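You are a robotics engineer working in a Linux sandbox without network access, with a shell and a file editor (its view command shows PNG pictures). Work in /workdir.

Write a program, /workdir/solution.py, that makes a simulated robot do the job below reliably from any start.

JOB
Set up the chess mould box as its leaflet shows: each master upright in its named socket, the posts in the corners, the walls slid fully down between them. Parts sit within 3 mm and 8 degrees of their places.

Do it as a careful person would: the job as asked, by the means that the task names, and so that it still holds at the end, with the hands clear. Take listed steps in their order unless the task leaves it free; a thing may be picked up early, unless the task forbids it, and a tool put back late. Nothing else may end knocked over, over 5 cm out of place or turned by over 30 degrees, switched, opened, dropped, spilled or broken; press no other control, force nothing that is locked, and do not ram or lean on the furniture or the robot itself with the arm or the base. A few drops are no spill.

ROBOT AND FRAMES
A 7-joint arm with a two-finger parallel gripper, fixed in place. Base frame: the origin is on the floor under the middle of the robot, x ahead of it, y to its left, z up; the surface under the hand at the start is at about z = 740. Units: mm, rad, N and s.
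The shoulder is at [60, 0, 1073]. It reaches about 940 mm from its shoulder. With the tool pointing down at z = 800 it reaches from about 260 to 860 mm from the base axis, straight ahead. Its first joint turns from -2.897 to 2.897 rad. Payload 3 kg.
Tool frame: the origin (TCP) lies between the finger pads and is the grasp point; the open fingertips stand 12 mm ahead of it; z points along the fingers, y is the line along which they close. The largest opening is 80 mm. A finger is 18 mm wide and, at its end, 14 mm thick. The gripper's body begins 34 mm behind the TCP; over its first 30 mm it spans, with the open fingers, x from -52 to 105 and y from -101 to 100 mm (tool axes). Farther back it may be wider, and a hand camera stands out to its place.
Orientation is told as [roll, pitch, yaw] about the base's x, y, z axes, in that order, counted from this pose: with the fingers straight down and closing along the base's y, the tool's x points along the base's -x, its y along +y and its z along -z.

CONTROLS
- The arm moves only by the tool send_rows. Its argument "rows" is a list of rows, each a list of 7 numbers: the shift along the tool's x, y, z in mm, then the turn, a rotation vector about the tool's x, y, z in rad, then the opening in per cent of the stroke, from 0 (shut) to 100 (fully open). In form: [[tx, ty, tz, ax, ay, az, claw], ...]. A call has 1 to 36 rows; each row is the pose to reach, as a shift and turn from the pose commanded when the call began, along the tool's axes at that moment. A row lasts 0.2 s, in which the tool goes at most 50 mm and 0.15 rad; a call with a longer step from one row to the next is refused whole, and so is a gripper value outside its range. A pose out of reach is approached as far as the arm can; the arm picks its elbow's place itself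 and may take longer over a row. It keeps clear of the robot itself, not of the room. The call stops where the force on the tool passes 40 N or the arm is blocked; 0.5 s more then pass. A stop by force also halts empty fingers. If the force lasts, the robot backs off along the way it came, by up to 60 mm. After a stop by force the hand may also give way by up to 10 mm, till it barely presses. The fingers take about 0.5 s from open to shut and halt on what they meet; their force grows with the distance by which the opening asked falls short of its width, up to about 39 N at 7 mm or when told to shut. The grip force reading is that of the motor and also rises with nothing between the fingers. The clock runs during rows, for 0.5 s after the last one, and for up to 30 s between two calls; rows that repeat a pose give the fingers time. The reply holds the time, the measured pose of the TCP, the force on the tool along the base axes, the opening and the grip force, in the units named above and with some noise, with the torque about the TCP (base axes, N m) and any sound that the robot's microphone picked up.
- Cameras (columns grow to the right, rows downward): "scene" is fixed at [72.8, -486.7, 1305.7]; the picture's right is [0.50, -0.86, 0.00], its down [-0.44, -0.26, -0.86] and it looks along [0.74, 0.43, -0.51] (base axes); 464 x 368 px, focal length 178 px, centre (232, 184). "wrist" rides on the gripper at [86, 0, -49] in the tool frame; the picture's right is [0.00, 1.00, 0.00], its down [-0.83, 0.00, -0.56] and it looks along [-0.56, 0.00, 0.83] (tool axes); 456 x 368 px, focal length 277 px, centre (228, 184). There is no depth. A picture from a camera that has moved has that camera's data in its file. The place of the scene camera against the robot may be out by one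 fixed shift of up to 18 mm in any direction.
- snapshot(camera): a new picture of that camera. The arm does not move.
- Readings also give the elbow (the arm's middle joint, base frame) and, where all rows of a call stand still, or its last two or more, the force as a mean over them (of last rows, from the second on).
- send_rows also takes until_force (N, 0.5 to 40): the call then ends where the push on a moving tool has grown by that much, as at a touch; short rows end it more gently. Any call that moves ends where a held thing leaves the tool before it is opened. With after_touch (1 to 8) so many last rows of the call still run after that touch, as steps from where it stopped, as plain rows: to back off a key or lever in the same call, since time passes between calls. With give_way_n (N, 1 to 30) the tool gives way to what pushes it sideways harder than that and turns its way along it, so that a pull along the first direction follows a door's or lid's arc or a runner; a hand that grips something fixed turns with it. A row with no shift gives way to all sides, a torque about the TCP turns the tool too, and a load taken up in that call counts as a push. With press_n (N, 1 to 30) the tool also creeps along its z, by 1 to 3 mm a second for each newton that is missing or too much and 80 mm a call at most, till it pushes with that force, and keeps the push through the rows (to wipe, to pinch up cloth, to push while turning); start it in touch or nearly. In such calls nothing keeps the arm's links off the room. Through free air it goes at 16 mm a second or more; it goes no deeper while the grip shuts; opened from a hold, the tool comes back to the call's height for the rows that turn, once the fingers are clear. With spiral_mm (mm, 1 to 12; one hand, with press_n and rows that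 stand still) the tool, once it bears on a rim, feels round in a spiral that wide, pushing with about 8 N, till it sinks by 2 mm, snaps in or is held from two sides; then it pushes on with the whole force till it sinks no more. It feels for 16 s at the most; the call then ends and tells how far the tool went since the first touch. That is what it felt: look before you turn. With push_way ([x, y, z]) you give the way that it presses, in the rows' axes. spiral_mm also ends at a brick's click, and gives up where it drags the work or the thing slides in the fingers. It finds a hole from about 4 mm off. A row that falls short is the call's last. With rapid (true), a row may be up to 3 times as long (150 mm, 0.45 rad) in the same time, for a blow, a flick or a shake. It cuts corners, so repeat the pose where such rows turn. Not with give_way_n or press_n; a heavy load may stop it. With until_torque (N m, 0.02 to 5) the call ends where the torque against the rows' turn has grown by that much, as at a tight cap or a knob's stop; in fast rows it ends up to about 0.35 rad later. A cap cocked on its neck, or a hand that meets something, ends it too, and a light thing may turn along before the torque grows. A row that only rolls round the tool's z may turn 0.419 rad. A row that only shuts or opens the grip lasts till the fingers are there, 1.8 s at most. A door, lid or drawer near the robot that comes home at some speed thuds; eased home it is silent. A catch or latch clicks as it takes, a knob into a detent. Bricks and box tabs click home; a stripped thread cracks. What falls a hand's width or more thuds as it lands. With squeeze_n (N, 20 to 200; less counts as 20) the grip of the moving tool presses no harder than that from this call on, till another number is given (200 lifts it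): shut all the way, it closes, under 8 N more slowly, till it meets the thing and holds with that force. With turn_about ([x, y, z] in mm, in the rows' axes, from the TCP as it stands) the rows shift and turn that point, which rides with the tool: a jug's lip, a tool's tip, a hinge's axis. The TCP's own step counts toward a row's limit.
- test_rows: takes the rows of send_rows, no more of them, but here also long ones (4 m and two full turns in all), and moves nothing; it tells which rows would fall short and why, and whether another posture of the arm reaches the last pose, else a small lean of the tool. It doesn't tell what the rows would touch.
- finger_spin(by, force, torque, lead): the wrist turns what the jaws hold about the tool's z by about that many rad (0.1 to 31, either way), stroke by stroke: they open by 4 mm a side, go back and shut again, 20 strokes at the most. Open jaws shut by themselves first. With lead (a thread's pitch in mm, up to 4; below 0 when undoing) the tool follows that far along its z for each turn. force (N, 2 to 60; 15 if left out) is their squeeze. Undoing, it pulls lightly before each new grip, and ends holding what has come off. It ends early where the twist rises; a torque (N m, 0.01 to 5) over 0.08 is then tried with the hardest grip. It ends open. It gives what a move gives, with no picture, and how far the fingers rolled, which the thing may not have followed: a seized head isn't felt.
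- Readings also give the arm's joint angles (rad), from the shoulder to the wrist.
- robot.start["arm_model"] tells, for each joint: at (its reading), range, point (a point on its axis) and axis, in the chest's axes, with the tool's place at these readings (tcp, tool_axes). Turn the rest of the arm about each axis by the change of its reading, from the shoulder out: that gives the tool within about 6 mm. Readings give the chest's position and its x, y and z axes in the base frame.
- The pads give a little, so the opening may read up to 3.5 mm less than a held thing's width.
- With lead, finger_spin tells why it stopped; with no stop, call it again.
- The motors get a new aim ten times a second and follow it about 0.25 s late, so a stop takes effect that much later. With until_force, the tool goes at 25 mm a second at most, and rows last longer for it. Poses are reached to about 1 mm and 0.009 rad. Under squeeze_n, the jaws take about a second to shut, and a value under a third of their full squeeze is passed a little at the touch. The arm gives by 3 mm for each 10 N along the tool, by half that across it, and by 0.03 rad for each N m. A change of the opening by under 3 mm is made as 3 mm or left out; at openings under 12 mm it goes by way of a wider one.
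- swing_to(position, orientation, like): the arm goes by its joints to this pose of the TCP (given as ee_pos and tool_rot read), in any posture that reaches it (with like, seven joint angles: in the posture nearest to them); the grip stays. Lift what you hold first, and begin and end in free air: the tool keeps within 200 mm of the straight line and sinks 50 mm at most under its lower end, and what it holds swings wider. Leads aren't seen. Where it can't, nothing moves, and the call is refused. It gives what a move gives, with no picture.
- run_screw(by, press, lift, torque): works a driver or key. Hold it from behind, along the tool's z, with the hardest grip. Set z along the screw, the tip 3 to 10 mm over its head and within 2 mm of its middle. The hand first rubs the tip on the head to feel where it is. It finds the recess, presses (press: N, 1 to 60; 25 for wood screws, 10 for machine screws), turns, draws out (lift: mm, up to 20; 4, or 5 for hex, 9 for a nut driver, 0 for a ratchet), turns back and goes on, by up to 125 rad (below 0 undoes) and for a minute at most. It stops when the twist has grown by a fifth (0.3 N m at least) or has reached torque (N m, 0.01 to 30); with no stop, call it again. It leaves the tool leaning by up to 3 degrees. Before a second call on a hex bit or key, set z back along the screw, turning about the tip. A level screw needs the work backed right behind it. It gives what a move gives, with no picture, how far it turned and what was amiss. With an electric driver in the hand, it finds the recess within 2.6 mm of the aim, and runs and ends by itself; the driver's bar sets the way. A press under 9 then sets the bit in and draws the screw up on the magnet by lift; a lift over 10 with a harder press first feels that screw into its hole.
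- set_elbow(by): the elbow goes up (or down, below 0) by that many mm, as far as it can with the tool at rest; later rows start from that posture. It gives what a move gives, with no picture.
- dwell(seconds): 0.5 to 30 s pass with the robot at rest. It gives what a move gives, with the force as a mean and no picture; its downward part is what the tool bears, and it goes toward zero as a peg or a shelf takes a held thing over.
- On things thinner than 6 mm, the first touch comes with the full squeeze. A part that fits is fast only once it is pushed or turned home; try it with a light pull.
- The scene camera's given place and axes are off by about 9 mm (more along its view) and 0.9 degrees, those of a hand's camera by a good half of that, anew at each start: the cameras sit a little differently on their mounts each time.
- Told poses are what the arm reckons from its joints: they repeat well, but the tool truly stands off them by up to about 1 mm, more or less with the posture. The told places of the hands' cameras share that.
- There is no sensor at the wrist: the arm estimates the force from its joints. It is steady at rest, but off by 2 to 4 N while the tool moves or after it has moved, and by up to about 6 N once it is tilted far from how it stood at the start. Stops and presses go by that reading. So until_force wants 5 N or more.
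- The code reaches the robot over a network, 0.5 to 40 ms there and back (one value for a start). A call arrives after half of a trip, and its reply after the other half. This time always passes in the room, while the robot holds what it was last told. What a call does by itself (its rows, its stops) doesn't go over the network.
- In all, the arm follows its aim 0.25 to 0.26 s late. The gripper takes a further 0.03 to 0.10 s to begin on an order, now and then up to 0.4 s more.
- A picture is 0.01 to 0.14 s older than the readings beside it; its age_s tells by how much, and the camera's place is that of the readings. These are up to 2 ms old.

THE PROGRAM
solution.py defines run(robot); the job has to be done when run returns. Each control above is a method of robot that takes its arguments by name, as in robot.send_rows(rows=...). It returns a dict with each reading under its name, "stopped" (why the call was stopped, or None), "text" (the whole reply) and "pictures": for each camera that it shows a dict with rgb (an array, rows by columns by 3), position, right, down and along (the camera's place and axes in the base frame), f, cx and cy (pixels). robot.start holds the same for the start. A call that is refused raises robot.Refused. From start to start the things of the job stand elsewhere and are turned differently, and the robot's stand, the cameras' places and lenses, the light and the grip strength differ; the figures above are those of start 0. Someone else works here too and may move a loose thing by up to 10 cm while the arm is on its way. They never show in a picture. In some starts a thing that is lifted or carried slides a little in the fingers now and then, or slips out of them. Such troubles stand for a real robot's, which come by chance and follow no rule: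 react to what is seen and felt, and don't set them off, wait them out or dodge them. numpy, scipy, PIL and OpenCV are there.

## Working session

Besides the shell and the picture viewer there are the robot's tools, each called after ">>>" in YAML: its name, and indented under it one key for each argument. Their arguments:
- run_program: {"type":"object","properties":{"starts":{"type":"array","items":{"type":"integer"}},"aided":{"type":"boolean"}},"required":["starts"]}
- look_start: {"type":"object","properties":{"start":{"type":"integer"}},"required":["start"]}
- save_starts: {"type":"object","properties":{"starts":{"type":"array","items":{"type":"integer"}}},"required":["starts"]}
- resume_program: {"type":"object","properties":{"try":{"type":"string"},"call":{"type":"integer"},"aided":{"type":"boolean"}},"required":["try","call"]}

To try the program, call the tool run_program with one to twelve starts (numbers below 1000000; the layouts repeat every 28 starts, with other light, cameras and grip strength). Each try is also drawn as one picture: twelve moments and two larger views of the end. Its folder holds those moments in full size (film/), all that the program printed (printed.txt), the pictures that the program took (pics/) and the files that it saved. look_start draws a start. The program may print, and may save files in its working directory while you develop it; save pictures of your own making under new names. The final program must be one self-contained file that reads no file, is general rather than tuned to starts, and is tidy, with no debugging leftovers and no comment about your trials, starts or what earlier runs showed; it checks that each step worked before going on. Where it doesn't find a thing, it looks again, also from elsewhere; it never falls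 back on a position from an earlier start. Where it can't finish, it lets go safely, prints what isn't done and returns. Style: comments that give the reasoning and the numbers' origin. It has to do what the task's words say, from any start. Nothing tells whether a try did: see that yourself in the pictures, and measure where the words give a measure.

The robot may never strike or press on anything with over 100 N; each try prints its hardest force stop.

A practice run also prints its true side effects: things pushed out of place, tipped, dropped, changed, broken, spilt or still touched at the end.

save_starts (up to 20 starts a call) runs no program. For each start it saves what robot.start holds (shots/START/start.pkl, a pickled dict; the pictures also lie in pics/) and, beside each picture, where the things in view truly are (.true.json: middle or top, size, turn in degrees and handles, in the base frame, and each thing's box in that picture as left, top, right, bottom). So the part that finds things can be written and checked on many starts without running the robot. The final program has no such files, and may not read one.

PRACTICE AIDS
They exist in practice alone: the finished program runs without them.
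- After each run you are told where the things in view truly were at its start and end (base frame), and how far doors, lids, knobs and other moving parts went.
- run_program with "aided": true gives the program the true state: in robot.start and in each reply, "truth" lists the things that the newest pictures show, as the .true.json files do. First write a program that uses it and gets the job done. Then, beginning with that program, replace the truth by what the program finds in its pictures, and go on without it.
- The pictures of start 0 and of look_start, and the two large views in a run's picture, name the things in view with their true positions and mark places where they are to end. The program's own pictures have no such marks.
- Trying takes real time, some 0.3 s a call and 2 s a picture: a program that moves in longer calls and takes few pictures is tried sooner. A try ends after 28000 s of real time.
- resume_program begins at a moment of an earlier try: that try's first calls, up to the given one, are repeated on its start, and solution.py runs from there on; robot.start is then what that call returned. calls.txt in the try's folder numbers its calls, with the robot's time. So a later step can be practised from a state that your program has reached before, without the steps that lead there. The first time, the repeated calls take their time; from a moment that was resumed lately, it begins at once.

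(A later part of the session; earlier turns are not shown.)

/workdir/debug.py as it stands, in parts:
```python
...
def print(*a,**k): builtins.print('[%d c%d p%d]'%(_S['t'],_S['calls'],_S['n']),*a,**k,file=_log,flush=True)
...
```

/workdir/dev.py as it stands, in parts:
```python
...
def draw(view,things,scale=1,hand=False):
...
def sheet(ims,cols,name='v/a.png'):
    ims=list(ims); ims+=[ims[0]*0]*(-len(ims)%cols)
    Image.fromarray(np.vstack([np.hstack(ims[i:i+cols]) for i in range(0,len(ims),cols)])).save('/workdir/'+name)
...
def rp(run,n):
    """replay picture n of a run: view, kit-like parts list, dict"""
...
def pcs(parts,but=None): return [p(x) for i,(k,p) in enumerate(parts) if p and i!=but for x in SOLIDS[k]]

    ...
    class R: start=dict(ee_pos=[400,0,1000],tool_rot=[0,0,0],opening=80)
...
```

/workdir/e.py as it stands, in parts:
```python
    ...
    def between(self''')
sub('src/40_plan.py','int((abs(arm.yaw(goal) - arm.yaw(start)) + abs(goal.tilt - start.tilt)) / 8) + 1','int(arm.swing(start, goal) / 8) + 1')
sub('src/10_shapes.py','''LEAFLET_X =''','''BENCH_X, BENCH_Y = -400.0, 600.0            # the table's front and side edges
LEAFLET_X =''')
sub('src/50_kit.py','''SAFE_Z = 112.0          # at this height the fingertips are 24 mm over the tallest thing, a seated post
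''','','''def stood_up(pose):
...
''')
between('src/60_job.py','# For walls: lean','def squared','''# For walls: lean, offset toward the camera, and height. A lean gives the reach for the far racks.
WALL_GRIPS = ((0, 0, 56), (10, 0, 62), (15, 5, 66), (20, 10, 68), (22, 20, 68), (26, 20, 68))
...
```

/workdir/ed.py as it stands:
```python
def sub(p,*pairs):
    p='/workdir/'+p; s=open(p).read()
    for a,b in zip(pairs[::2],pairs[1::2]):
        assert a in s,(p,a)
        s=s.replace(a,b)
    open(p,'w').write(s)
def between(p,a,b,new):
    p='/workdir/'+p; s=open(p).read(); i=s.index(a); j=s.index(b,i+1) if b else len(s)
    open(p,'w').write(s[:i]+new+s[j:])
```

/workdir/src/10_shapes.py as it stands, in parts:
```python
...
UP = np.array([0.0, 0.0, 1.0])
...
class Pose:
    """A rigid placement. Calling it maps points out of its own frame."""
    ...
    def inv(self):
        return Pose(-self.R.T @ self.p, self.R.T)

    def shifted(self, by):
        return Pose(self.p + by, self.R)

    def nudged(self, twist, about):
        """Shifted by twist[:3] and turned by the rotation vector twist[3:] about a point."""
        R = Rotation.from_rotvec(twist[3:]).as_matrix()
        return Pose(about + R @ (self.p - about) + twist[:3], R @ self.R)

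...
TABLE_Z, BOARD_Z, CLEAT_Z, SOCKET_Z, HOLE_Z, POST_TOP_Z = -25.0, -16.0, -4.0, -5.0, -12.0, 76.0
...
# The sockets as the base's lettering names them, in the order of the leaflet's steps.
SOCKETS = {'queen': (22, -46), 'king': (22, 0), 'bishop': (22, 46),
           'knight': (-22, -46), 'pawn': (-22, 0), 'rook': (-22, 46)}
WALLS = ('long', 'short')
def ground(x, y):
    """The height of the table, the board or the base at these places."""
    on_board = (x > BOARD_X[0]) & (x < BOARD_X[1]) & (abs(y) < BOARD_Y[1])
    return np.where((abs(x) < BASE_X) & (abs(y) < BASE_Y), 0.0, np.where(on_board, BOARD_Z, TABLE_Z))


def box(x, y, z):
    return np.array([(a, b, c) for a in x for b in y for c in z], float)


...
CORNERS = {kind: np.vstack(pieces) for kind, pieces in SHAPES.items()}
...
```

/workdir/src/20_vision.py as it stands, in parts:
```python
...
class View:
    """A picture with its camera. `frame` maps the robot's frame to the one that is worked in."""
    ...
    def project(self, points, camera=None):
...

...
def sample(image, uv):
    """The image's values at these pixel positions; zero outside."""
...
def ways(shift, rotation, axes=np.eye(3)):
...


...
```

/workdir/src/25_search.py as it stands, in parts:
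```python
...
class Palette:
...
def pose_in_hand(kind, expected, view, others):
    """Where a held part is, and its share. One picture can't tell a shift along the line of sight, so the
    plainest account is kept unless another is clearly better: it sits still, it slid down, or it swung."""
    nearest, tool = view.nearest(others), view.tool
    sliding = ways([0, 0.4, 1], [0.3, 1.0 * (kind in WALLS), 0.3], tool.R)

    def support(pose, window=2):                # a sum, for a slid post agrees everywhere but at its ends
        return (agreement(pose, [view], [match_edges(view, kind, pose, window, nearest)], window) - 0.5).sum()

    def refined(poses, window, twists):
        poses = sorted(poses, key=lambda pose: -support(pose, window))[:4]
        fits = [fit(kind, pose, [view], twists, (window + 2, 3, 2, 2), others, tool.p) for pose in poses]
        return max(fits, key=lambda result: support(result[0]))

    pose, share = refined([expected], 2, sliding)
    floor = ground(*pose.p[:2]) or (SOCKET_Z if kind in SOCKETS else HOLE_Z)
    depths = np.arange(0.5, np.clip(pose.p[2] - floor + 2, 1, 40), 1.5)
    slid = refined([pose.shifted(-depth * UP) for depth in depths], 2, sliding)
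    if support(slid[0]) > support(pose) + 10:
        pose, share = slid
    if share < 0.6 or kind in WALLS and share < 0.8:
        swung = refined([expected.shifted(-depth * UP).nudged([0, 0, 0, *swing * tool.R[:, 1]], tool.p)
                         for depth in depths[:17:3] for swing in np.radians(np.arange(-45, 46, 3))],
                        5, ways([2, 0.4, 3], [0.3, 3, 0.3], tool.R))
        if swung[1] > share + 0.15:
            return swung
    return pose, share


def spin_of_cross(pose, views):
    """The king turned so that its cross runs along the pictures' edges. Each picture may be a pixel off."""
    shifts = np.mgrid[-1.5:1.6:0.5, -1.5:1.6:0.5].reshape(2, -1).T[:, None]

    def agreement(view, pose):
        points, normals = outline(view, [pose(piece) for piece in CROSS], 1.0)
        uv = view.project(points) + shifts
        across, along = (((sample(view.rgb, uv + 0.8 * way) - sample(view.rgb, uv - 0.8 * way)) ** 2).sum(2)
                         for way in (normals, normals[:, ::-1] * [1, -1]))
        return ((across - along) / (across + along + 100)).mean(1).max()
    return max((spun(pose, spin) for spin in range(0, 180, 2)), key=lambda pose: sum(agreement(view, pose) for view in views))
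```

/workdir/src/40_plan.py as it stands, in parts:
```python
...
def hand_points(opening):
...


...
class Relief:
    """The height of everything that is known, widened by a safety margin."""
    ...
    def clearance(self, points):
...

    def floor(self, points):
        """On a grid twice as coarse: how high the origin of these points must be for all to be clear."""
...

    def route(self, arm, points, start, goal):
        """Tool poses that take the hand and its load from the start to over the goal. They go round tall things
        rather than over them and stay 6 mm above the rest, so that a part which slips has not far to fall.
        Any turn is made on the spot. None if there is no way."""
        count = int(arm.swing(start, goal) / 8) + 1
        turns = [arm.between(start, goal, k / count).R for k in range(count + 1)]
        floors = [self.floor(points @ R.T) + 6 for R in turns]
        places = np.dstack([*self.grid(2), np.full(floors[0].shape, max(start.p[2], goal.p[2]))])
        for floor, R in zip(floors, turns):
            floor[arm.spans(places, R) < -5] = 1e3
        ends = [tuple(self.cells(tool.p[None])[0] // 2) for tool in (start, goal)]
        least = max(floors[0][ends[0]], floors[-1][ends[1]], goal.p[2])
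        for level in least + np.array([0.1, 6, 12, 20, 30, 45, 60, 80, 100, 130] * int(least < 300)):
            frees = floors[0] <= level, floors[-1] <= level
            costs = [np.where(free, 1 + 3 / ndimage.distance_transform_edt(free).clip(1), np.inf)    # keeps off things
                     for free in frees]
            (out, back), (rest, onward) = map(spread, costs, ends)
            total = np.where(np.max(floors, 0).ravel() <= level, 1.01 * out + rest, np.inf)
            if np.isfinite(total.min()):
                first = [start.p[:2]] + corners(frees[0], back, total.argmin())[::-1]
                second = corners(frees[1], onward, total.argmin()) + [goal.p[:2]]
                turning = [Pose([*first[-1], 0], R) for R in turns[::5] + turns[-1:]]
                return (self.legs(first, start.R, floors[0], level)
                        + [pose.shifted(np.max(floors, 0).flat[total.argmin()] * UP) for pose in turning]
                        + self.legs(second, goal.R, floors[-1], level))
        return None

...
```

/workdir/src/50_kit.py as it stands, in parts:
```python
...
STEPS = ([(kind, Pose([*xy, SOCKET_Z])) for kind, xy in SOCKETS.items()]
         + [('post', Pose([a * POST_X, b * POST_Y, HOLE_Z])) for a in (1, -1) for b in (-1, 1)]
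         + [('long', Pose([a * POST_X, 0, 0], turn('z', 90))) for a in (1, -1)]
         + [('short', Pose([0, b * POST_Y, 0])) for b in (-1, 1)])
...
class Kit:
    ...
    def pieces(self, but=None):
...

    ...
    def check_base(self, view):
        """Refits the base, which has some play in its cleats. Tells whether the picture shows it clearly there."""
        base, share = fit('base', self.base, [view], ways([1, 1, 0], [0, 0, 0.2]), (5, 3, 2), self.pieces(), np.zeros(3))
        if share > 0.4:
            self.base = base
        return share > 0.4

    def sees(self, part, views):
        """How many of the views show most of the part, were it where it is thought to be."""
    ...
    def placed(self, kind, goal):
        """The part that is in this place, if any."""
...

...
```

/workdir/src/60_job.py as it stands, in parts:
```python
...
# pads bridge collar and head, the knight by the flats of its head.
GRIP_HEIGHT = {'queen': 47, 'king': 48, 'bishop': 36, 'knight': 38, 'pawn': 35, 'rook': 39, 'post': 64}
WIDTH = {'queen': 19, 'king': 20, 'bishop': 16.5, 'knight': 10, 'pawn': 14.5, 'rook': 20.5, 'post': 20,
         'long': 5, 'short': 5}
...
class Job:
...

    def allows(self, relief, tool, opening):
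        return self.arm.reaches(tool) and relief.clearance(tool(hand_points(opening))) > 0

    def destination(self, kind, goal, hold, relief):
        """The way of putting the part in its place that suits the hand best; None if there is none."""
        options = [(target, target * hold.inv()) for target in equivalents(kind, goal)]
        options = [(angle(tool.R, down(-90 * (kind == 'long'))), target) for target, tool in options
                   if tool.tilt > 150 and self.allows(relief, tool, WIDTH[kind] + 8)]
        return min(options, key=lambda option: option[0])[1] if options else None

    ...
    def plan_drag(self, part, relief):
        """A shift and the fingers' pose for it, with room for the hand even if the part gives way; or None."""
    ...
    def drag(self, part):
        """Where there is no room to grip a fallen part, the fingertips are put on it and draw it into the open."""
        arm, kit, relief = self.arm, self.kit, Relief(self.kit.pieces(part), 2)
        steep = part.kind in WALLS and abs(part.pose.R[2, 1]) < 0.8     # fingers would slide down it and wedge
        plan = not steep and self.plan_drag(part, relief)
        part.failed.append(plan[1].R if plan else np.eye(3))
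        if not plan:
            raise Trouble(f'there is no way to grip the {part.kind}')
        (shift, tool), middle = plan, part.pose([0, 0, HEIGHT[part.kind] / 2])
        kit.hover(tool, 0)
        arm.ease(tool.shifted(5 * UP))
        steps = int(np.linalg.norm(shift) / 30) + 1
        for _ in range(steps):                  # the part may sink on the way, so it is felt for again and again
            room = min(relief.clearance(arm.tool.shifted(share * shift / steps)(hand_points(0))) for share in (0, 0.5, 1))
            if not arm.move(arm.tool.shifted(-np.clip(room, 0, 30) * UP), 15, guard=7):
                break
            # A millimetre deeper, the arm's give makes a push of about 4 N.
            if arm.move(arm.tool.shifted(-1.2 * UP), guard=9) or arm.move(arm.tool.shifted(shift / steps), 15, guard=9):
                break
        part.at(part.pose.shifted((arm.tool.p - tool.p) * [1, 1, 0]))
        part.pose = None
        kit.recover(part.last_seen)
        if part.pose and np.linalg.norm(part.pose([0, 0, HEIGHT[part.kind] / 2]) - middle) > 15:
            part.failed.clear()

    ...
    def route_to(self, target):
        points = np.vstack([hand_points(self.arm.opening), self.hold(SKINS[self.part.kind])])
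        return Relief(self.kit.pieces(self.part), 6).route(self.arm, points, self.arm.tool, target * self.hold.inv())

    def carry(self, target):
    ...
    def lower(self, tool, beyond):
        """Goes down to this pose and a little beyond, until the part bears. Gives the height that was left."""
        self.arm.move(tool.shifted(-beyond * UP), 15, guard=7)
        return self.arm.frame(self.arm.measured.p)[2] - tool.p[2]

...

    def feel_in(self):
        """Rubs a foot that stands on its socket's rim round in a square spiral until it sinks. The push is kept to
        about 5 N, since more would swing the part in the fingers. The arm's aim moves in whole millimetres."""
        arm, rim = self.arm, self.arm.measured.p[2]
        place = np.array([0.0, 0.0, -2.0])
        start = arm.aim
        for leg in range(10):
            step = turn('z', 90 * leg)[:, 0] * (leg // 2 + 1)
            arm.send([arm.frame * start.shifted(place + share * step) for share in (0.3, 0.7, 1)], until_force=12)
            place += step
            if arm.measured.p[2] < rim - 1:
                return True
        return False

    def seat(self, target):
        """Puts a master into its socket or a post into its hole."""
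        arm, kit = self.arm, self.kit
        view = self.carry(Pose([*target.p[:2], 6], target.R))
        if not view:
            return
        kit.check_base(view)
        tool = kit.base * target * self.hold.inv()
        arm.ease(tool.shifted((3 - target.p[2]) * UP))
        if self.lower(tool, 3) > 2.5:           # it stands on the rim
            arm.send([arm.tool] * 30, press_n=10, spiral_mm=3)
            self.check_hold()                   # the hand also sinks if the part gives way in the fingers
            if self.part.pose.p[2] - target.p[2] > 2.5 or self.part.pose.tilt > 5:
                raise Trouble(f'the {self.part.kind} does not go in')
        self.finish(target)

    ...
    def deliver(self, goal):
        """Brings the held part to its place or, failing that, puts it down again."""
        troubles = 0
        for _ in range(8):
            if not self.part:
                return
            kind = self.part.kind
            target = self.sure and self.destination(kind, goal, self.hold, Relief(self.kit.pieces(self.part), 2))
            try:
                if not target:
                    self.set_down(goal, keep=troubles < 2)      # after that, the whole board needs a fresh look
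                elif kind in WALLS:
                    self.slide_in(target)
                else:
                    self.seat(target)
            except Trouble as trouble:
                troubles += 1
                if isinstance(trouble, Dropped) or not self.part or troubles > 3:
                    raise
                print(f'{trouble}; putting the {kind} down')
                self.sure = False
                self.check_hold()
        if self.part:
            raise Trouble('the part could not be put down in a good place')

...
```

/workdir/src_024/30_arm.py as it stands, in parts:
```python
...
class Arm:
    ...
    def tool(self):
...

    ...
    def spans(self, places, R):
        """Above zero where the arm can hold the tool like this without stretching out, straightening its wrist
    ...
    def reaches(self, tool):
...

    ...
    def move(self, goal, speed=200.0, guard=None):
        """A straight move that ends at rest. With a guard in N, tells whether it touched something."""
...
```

>>> resume_program:
  try: "028_start102"
  call: 267

```text
start 102: the program ran to its end; ended at 533 s after 109 calls; force stops 0; side effects: none; picture: runs/031_start102/film.png
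truly, at the start (base frame, mm): blue bishop master middle [403.0, 601.0, 775.0], turned -45.0 degrees; white king master middle [357.0, 647.0, 782.0], turned -45.0 degrees; red queen master middle [449.0, 555.0, 779.0], turned -45.0 degrees; green rook master middle [350.0, 548.0, 771.0], turned -45.0 degrees; grey pawn master middle [382.0, 513.0, 768.0], turned 84.0 degrees; yellow knight master middle [304.0, 594.0, 774.0], turned -45.0 degrees; slotted corner post middle [516.0, 608.0, 793.0], turned -45.0 degrees; slotted corner post middle [477.0, 647.0, 793.0], turned -45.0 degrees; slotted corner post middle [438.0, 686.0, 793.0], turned -45.0 degrees; slotted corner post middle [400.0, 725.0, 793.0], turned -45.0 degrees; long mould wall middle [792.0, 212.0, 788.0], turned 45.0 degrees; long mould wall middle [753.0, 251.0, 788.0], turned 45.0 degrees; short mould wall middle [714.0, 290.0, 788.0], turned 45.0 degrees; short mould wall middle [675.0, 329.0, 788.0], turned 45.0 degrees; mould base middle [562.0, 442.0, 757.0], turned -45.0 degrees; chess mould parts board middle [580.0, 460.0, 750.0], turned -45.0 degrees
truly, at the end (base frame, mm): blue bishop master middle [546.0, 490.0, 786.0], turned -80.0 degrees; white king master middle [579.0, 458.0, 793.0], turned -47.0 degrees; red queen master middle [611.0, 425.0, 790.0], turned -44.0 degrees; green rook master middle [350.0, 548.0, 771.0], turned -45.0 degrees; grey pawn master middle [531.0, 422.0, 772.0], turned 104.0 degrees; yellow knight master middle [580.0, 394.0, 785.0], turned -45.0 degrees; slotted corner post middle [516.0, 608.0, 793.0], turned -45.0 degrees; slotted corner post middle [477.0, 647.0, 793.0], turned -45.0 degrees; slotted corner post middle [439.0, 686.0, 793.0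], turned -45.0 degrees; slotted corner post middle [400.0, 725.0, 793.0], turned -45.0 degrees; short mould wall middle [675.0, 329.0, 788.0], turned 45.0 degrees; mould base middle [562.0, 442.0, 757.0], turned -45.0 degrees; chess mould parts board middle [580.0, 460.0, 750.0], turned -45.0 degrees; chess mould leaflet middle [781.0, 675.0, 873.0], turned -48.0 degrees
```

```bash
cd /workdir && grep "MAP\|rror\|moved\|giving" runs/031_start102/log.txt | cut -c1-150; grep -B4 "lower left 13.3" runs/028_start102/log.txt | cut -c1-100 | head -5
```

```text
[453 c22 p7] MAP (-1.9 -0.9)  6.3 | (-1.2 -0.1)  6.2 | (-0.0  0.7)  0.9 | ( 0.4  1.2)  1.1 | ( 1.8  2.1)  6.0 tilt 1.0
[472 c43 p13] MAP (-0.8 -1.5)  6.1 | ( 0.8 -0.7)  6.0 | ( 0.9  0.0)  0.9 | ( 1.5  1.2)  5.4 | ( 3.0  1.5)  6.2 tilt 1.0
[490 c64 p19] MAP ( 0.5 -2.4)  6.0 | ( 0.3 -1.2)  6.0 | ( 1.4 -0.1)  5.1 | ( 2.5  0.2)  6.1 | ( 3.0  1.0)  6.0 tilt 1.0
[509 c85 p25] MAP ( 0.9 -2.6)  5.9 | ( 1.8 -1.8)  6.1 | ( 2.8 -1.0)  6.1 | ( 2.7 -0.3)  5.8 | ( 4.2 -0.1)  5.8 tilt 1.0
[527 c106 p31] MAP ( 1.2 -3.6)  5.9 | ( 1.8 -3.0)  5.8 | ( 2.5 -1.8)  6.0 | ( 3.1 -1.2)  5.7 | ( 4.0 -1.0)  6.1 tilt 1.0
[527 c106 p31] giving up: end
[610 c381 p139]    hold True q0.80 d[-0.  -0.   0.8] at [ 59. 127.   1.]  (true-est [-1.5  0.7 -0.2]
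[614 c384 p140]    hold True q0.75 d[-0.  -0.   0.4] at [58. 81.  5.]  (true-est [-1.9 -0.2 -0.5] y9
[614 c384 p140]    base q0.95 d[ 0.3 -0.1  0. ] [0.  0.6 0. ] y0.0 t0.0
[617 c386 p140]       stop: stopped in row 4: the force on the tool changed by as much as was asked;
[617 c386 p140]    lower left 13.3
```

```bash
cd /workdir && cat > ta.py <<'E'
from dev import *
# rectify the empty base from calibration views
S=10; x,y=np.meshgrid(np.arange(50,-50,-1/S),np.arange(75,-75,-1/S),indexing='ij'); acc={}
for s in range(100,110):
    _,_,dl=rp(f'028_start{s}',10)
    for n in (3,4,5,6):
        v,_,d=rp(f'028_start{s}',n); v=View(d['pic'],Pose(*dl['frame']),Pose(*dl['corr']))
        im=cv2.remap(v.rgb,v.project(np.dstack([x,y,0*x])).astype(np.float32),None,cv2.INTER_CUBIC).mean(2)
        acc.setdefault(n,[]).append(im/np.median(im))
        if s==100: print(n,v.camera.p)
ims=[np.mean(acc[n],0) for n in acc]
out=[]
for im in ims:
    c=np.dstack([np.clip((im-.5)*255,0,255)]*3).astype(np.uint8)
    for k,(a,b) in SOCKETS.items():
        r=CORNERS[k][:,0].max()+.5
        for t in np.linspace(0,6.283,24): cv2.circle(c,(int((75-b-r*np.sin(t))*S),int((50-a-r*np.cos(t))*S)),2,(255,0,0),-1)
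    out.append(cv2.resize(c,None,fx=.5,fy=.5,interpolation=cv2.INTER_AREA))
sheet(out,2)
E
python3 ta.py
```

```text
3 [ -33.56 -142.84  208.03]
4 [-151.57  -96.1   187.46]
5 [-151.64   79.72  189.77]
6 [-39.85 132.29 207.74]
```

View /workdir/v/a.png

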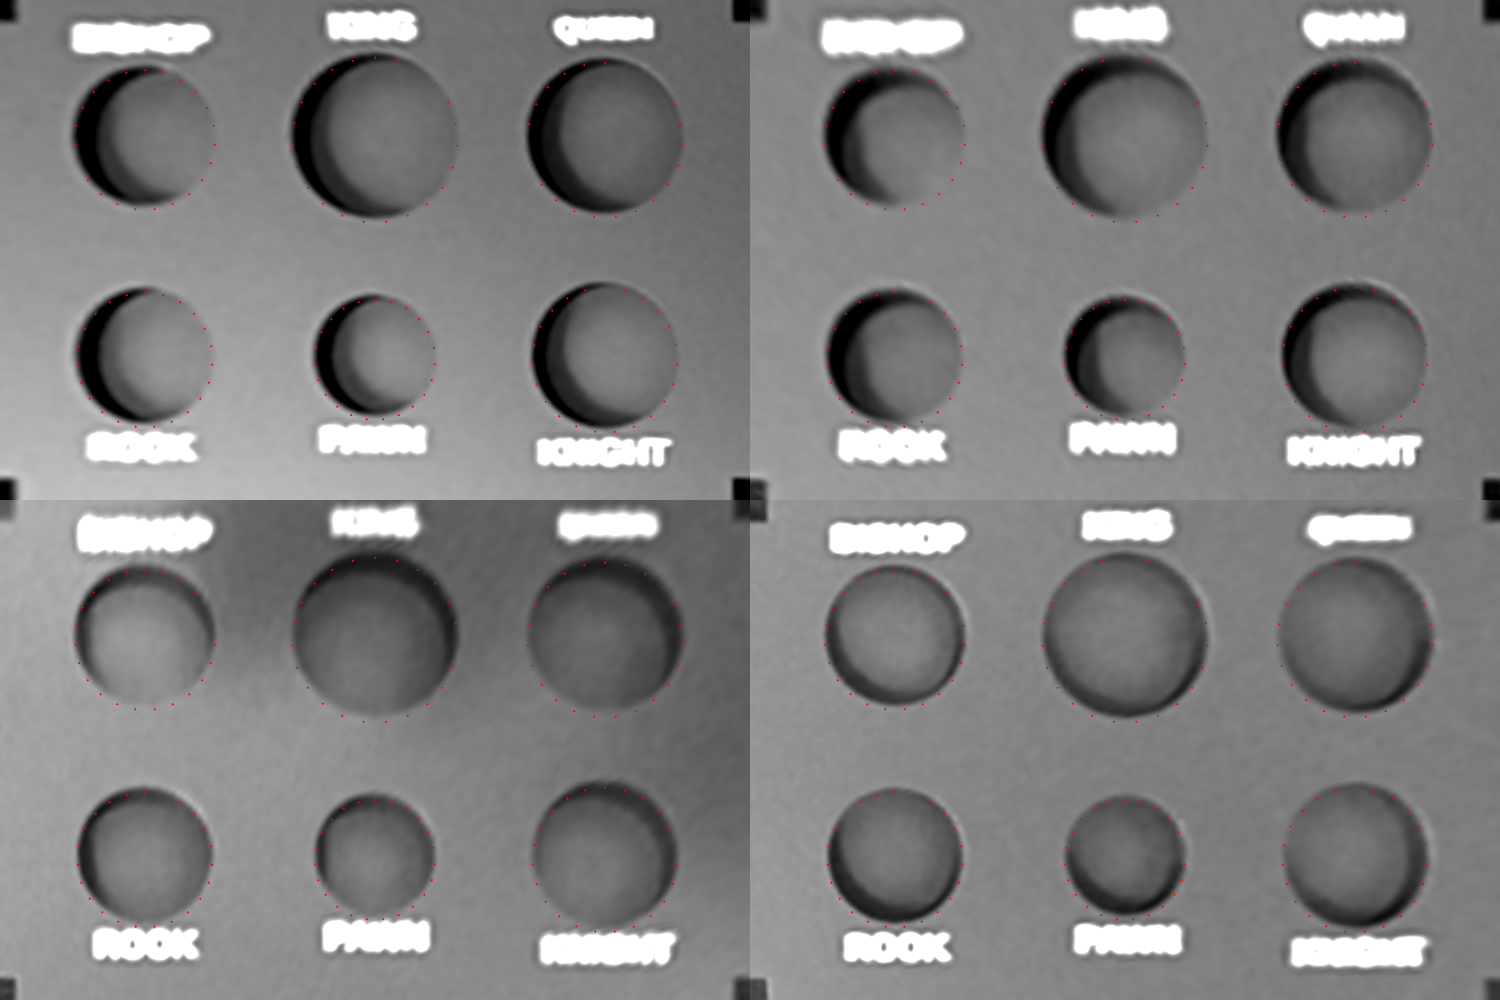

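```bash
cd /workdir && cat > ta.py <<'E'
from dev import *
S=10; x,y=np.meshgrid(np.arange(-85,85,1/S),np.arange(-110,110,1/S),indexing='ij'); acc={}
for s in range(100,110):
    _,_,dl=rp(f'028_start{s}',10)
    for n in (3,4,5,6):
        v,_,d=rp(f'028_start{s}',n); v=View(d['pic'],Pose(*dl['frame']),Pose(*dl['corr']))
        im=cv2.remap(v.rgb,v.project(np.dstack([x,y,0*x])).astype(np.float32),None,cv2.INTER_CUBIC).mean(2)
        acc.setdefault(n,[]).append(im/np.median(im))
ims=[np.mean(acc[n],0).astype(np.float32) for n in acc]
at=lambda im,p:sample(im,np.stack([(p[...,1]+110)*S,(p[...,0]+85)*S],-1))
for k,(a,b) in SOCKETS.items():
    r=CORNERS[k][:,0].max()+.5; A=[];B=[];W=[]
    for im in ims:
        for t in np.linspace(0,6.283,72,endpoint=False):
            u=np.array([np.cos(t),np.sin(t)]); rr=np.arange(r-2.2,r+2.2,.05); g=np.gradient(ndimage.gaussian_filter1d(at(im,np.array([a+.8,b])+rr[:,None]*u),3))
            i=g.argmax()
            if g[i]>.004 and 3<i<len(g)-4 and abs(u[0])<.85+(u[0]*a<0): A.append([*u,1]); B.append(rr[i])
    c=np.linalg.lstsq(np.array(A),np.array(B),rcond=None)[0]; print(k,len(B),a+.8+c[0],b+c[1],c[2],r)
for a in (1,-1):
    for b in (1,-1):
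        o=[]
        for u in ([1,0],[-1,0],[0,1],[0,-1]):
            u=np.array(u); rr=np.arange(8,13,.05); e=[]
            for im in ims:
                g=np.gradient(ndimage.gaussian_filter1d(np.mean([at(im,np.array([a*56,b*82])+rr[:,None]*u+t*u[::-1]) for t in range(-6,7)],0),3)); e.append((g.max(),rr[g.argmax()]))
            o.append(max(e)[1])
        print(a,b,np.array(o))
E
python3 ta.py
```

```text
queen 199 22.943302659600086 -45.96866432875814 15.46599267203228 15.5
king 193 22.960928517142264 0.0636654945606061 16.456170998833016 16.5
bishop 184 22.914713188620464 46.107594486579664 13.96768985377495 14.0
knight 204 -21.00983635074003 -45.942596437256036 14.492243944501674 14.5
pawn 214 -21.02433010843673 0.04745353859406265 11.968829191270537 12.0
rook 209 -21.063821475142564 46.060691261209655 13.467751582199982 13.5
1 1 [10.35 10.35 10.35 10.4 ]
1 -1 [10.25 10.35 10.45 10.15]
-1 1 [10.25 10.45 10.3  10.35]
-1 -1 [10.4  10.45 10.45 10.15]
```

```bash
cd /workdir && python3 - <<'E'
from ed import *
J='src/60_job.py'
between(J,"    def feel_in(self):","    def seat(self, target):","")
sub('src/10_shapes.py',"""SOCKETS = {'queen': (22, -46), 'king': (22, 0), 'bishop': (22, 46),
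           'knight': (-22, -46), 'pawn': (-22, 0), 'rook': (-22, 46)}""","""SOCKETS = {'queen': (23, -46), 'king': (23, 0), 'bishop': (23, 46),
           'knight': (-21, -46), 'pawn': (-21, 0), 'rook': (-21, 46)}""")
sub(J,"'knight': 38,","'knight': 40,",
"""    def allows(self, relief, tool, opening):
        return self.arm.reaches(tool) and relief.clearance(tool(hand_points(opening))) > 0

    def destination(self, kind, goal, hold, relief):""","""    def allows(self, relief, tool, opening, slack=0):
        return min(self.arm.spans(tool.p, tool.R), relief.clearance(tool(hand_points(opening)))) > -slack

    def destination(self, kind, goal, hold, relief, slack=0):""",
"self.allows(relief, tool, WIDTH[kind] + 8)]","self.allows(relief, tool, WIDTH[kind] + 8, slack)]",
"""            target = self.sure and self.destination(kind, goal, self.hold, Relief(self.kit.pieces(self.part), 2))
""","""            # With some slack, so that a grip which was only just good enough when it was chosen still is.
            target = self.sure and self.destination(kind, goal, self.hold, Relief(self.kit.pieces(self.part), 0), 1.5)
""",
"""        steep = part.kind in WALLS and abs(part.pose.R[2, 1]) < 0.8     # fingers would slide down it and wedge
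        plan = not steep and self.plan_drag(part, relief)
""","""        lies = abs(part.pose.R[2, 1]) > 0.8 if part.kind in WALLS else part.pose.tilt > 60
        plan = lies and self.plan_drag(part, relief)
""",
"self.arm.move(tool.shifted(-beyond * UP), 15, guard=7)\n        return","self.arm.move(tool.shifted(-beyond * UP), 10, guard=7)\n        return",
"""        return Relief(self.kit.pieces(self.part), 6).route(self.arm, points, self.arm.tool, target * self.hold.inv())
""","""        gap = 6 if self.part.kind in WALLS else 9       # a wall topples more easily, the others slide farther
        return Relief(self.kit.pieces(self.part), 6).route(self.arm, points, self.arm.tool, target * self.hold.inv(), gap)
""")
sub('src/40_plan.py',"def route(self, arm, points, start, goal):","def route(self, arm, points, start, goal, gap):","stay 6 mm above the rest","stay only a gap above the rest","self.floor(points @ R.T) + 6 for","self.floor(points @ R.T) + gap for")
sub('src/50_kit.py',"""        if share > 0.4:
            self.base = base
""","""        if share > 0.4:
            for part in filter(None, [self.placed(*step) for step in STEPS]):
                part.at(base * self.base.inv() * part.pose)
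            self.base = base
""")
E
cat > ta.py <<'E'
from dev import *
ims=[]
for run,ns in (('028_start108',(121,122,123,124)),('028_start107',(101,102,103,105))):
    for n in ns:
        v,parts,d=rp(run,n); k=parts[d['held']][0]; e=v.tool*Pose(*d['hold']); p,q=pose_in_hand(k,e,v,pcs(parts,d['held']))
        t=min([t for t in d['truth'] if k in t['name']],key=lambda t:np.linalg.norm(Pose(*d['frame'])(t['centre'])-e([0,0,44])))
        print(run,n,e.p,p.p,'%.2f t%.0f'%(q,p.tilt),'true mid',Pose(*d['frame'])(t['centre']),t['tilt'],d['opening'])
        ims.append(draw(v,[(k,p)])[:,60:400])
sheet(ims,4)
E
python3 ta.py; grep "c31[6-9] \|c32[01] " runs/028_start108/log.txt | cut -c1-170;  grep "c27[1-7] " runs/028_start107/log.txt | cut -c1-170
```

```text
028_start108 121 [  0.2  175.01 -10.41] [  0.2  175.09 -10.03] 0.94 t0 true mid [  0.93 175.09  33.53] 0 20.1
028_start108 122 [-27.27 129.07   2.47] [-27.26 129.15   2.98] 0.91 t0 true mid [-27.05 129.07  46.5 ] 0 20.1
028_start108 123 [-43.69 101.12   9.77] [ 15.05 101.52  19.32] 0.48 t47 true mid [-33.04 107.08  29.48] 9 20.5
028_start108 124 [ 15.12 104.63  19.31] [ 15.12 104.28  18.81] 0.42 t46 true mid [-33.04 108.08  29.48] 7 19.8
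028_start107 101 [ 85.03 176.65 -10.24] [ 85.02 176.68  -9.8 ] 0.92 t0 true mid [ 85.29 176.94  33.8 ] 0 20.1
028_start107 102 [ 70.97 129.53   2.26] [ 70.97 129.58   2.65] 0.91 t0 true mid [ 71.35 128.91  45.78] 0 20.1
028_start107 103 [ 65.88 115.77   7.27] [ 65.86 120.11  -2.45] 0.67 t4 true mid [ 67.36 117.92  28.77] 4 19.8
028_start107 105 [ 45.21 145.69  -8.93] [ 45.21 144.18 -14.43] 0.84 t3 true mid [ 46.33 141.9   28.79] 3 19.8
[489 c317 p122]    hold True q0.88 d[0.  0.  0.3] at [-27. 129.   2.]  (true-est [0.2 0.  0. ] y-179 t0)
[493 c319 p122]       stop: stopped in row 6: the force on the tool changed by as much as was asked; th [0.2, 2.8, 2.3] 20.5
[494 c320 p122] something was in the way; putting the post down
[494 c321 p123] the post has moved in the fingers
[494 c321 p123]    hold False q0.47 d[ 3.8  0.6 -0.8] at [ 14. 102.  19.]  (true-est [-15.6   5.7 -19.7] y179 t9)
[494 c321 p123] SETDOWN [ 14.3 101.7  18.7] y179.7 t46.2
[494 c321 p123]    spot [-36. 140. -16.] y179.9 t0.9 tool yaw 0 tilt 46
[440 c273 p102]    hold True q0.76 d[-0.   0.   1.2] at [ 71. 130.   2.]  (true-est [ 0.5 -0.5 -0.5] y-179 t0)
[443 c275 p102]       stop: stopped in row 5: the force on the tool changed by as much as was asked; th [-0.9, 2.5, 0.5] 20.1
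[444 c276 p102] something was in the way; putting the post down
[444 c277 p103] the post has moved in the fingers
[444 c277 p103]    hold False q0.74 d[-0.   3.2  0.2] at [ 66. 121.  -9.]  (true-est [ 1.6  0.1 -5.8] y179 t4)
[444 c277 p103] SETDOWN [ 65.8 120.5  -9.3] y90.4 t3.6
[444 c277 p103]    spot [ 48. 140. -16.] y90.4 t0.7 tool yaw 0 tilt 4
```

View /workdir/v/a.png

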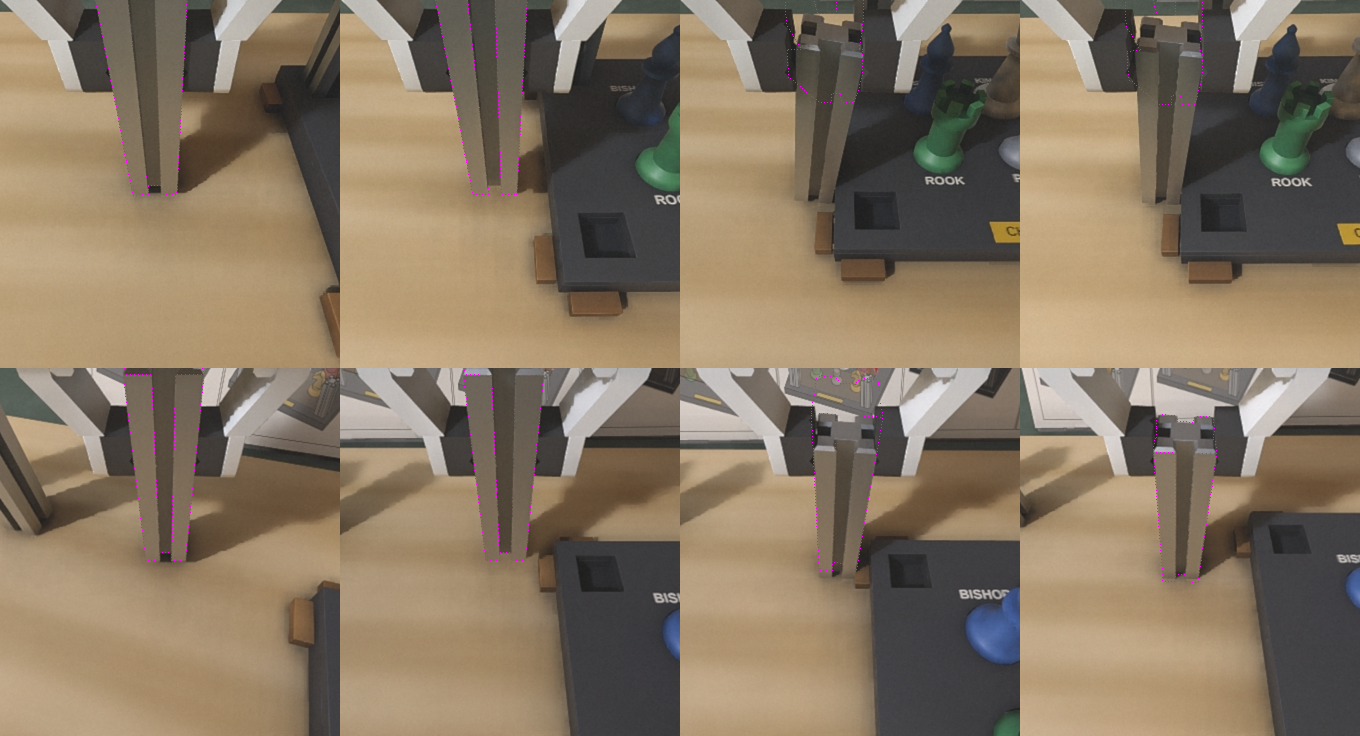

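```bash
cd /workdir && python3 - <<'E'
from ed import *
J='src/60_job.py'
sub(J,"""        gap = 6 if self.part.kind in WALLS else 9       # a wall topples more easily, the others slide farther
""","","target * self.hold.inv(), gap)","target * self.hold.inv())")
sub('src/40_plan.py',"def route(self, arm, points, start, goal, gap):","def route(self, arm, points, start, goal):","stay only a gap above the rest","stay 6 mm above the rest","self.floor(points @ R.T) + gap for","self.floor(points @ R.T) + 6 for")
between('src/25_search.py',"    floor = ground(*pose.p[:2]) or","def spin_of_cross",'''    floor = ground(*(pose.p + box((-25, 25), (-25, 25), (0,))).T[:2]).min() or (SOCKET_Z if kind in SOCKETS else HOLE_Z)
    depths = np.arange(0.5, np.clip(pose.p[2] - floor + 2, 1, 40), 1.5)
    slid = refined([pose.shifted(-depth * UP) for depth in depths], 2, sliding)
    if support(slid[0]) > support(pose) + 10:
        pose, share = slid
    if share < 0.6 or kind == 'post' and share < 0.7 or kind in WALLS and share < 0.8:
        # It swings easily between the pads; across them it only gives when it is pushed against something.
        swings = [(0, swing, 0) for swing in range(-45, 46, 3)] + list(itertools.product((-8, -4, 4, 8), (-6, 0, 6), (0,)))
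        swung = refined([expected.shifted(-depth * UP).nudged([0, 0, 0, *tool.R @ np.radians(swing)], tool.p)
                         for depth in depths[::2] for swing in swings], 5, ways([2, 0.6, 3], [2, 3, 0.3], tool.R))
        if swung[1] > max(share + 0.15, 0.55):
            return swung
    return pose, share


''')
E
python3 ta.py; cat t3.py | head -30
```

```text
028_start108 121 [  0.2  175.01 -10.41] [  0.2  175.09 -10.03] 0.94 t0 true mid [  0.93 175.09  33.53] 0 20.1
028_start108 122 [-27.27 129.07   2.47] [-27.26 129.15   2.98] 0.91 t0 true mid [-27.05 129.07  46.5 ] 0 20.1
028_start108 123 [-43.69 101.12   9.77] [-33.32 114.22 -13.91] 0.91 t9 true mid [-33.04 107.08  29.48] 9 20.5
028_start108 124 [ 15.12 104.63  19.31] [ 15.12 104.28  18.81] 0.42 t46 true mid [-33.04 108.08  29.48] 7 19.8
028_start107 101 [ 85.03 176.65 -10.24] [ 85.02 176.68  -9.8 ] 0.92 t0 true mid [ 85.29 176.94  33.8 ] 0 20.1
028_start107 102 [ 70.97 129.53   2.26] [ 70.97 129.58   2.65] 0.91 t0 true mid [ 71.35 128.91  45.78] 0 20.1
028_start107 103 [ 65.88 115.77   7.27] [ 67.92 121.15 -14.97] 0.87 t4 true mid [ 67.36 117.92  28.77] 4 19.8
028_start107 105 [ 45.21 145.69  -8.93] [ 45.21 144.18 -14.43] 0.84 t3 true mid [ 46.33 141.9   28.79] 3 19.8
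from dev import *
import collections
S=collections.defaultdict(list)
for run in sys.argv[1:]:
 for dd in sorted(glob.glob(f'runs/{run}*')):
  for f in sorted(glob.glob(dd+'/p*.pkl')):
    n=int(f[-7:-4]); 
    if pickle.load(open(f,'rb'))['held'] is None: continue
    v,parts,d=rp(dd[5:]+'/',n) if 0 else rp(dd[5:],n)
    k=parts[d['held']][0]; e=v.tool*Pose(*d['hold']); F=Pose(*d['frame']); c=e([0,0,HEIGHT[k]/2])
    T=[t for t in d['truth'] or [] if k in t['name']]
    if not T: continue
    t=min(T,key=lambda t:np.linalg.norm(F(t['centre'])-c)); err=F(t['centre'])-c
    t0=time.time(); p,q=pose_in_hand(k,e,v,pcs(parts,d['held'])); t0=time.time()-t0
    foot=CORNERS[k][CORNERS[k][:,2]<1]; mv=np.linalg.norm(p(foot)-e(foot),axis=1).max()
    real=np.linalg.norm(err)>2.5
    if real or mv>2.5 or q<.45: print(dd[5:],n,k,'true',err,'t%s'%t['tilt'],'| mv %.1f q%.2f'%(mv,q),'left',F(t['centre'])-p([0,0,HEIGHT[k]/2]),'t%.0f'%p.tilt)
    else: S[k].append((mv,q,t0))
for k,a in S.items(): a=np.array(a); print(k,len(a),'mv max %.1f mean %.1f q min %.2f med %.2f t %.2f'%(a[:,0].max(),a[:,0].mean(),a[:,1].min(),np.median(a[:,1]),a[:,2].mean()))
```

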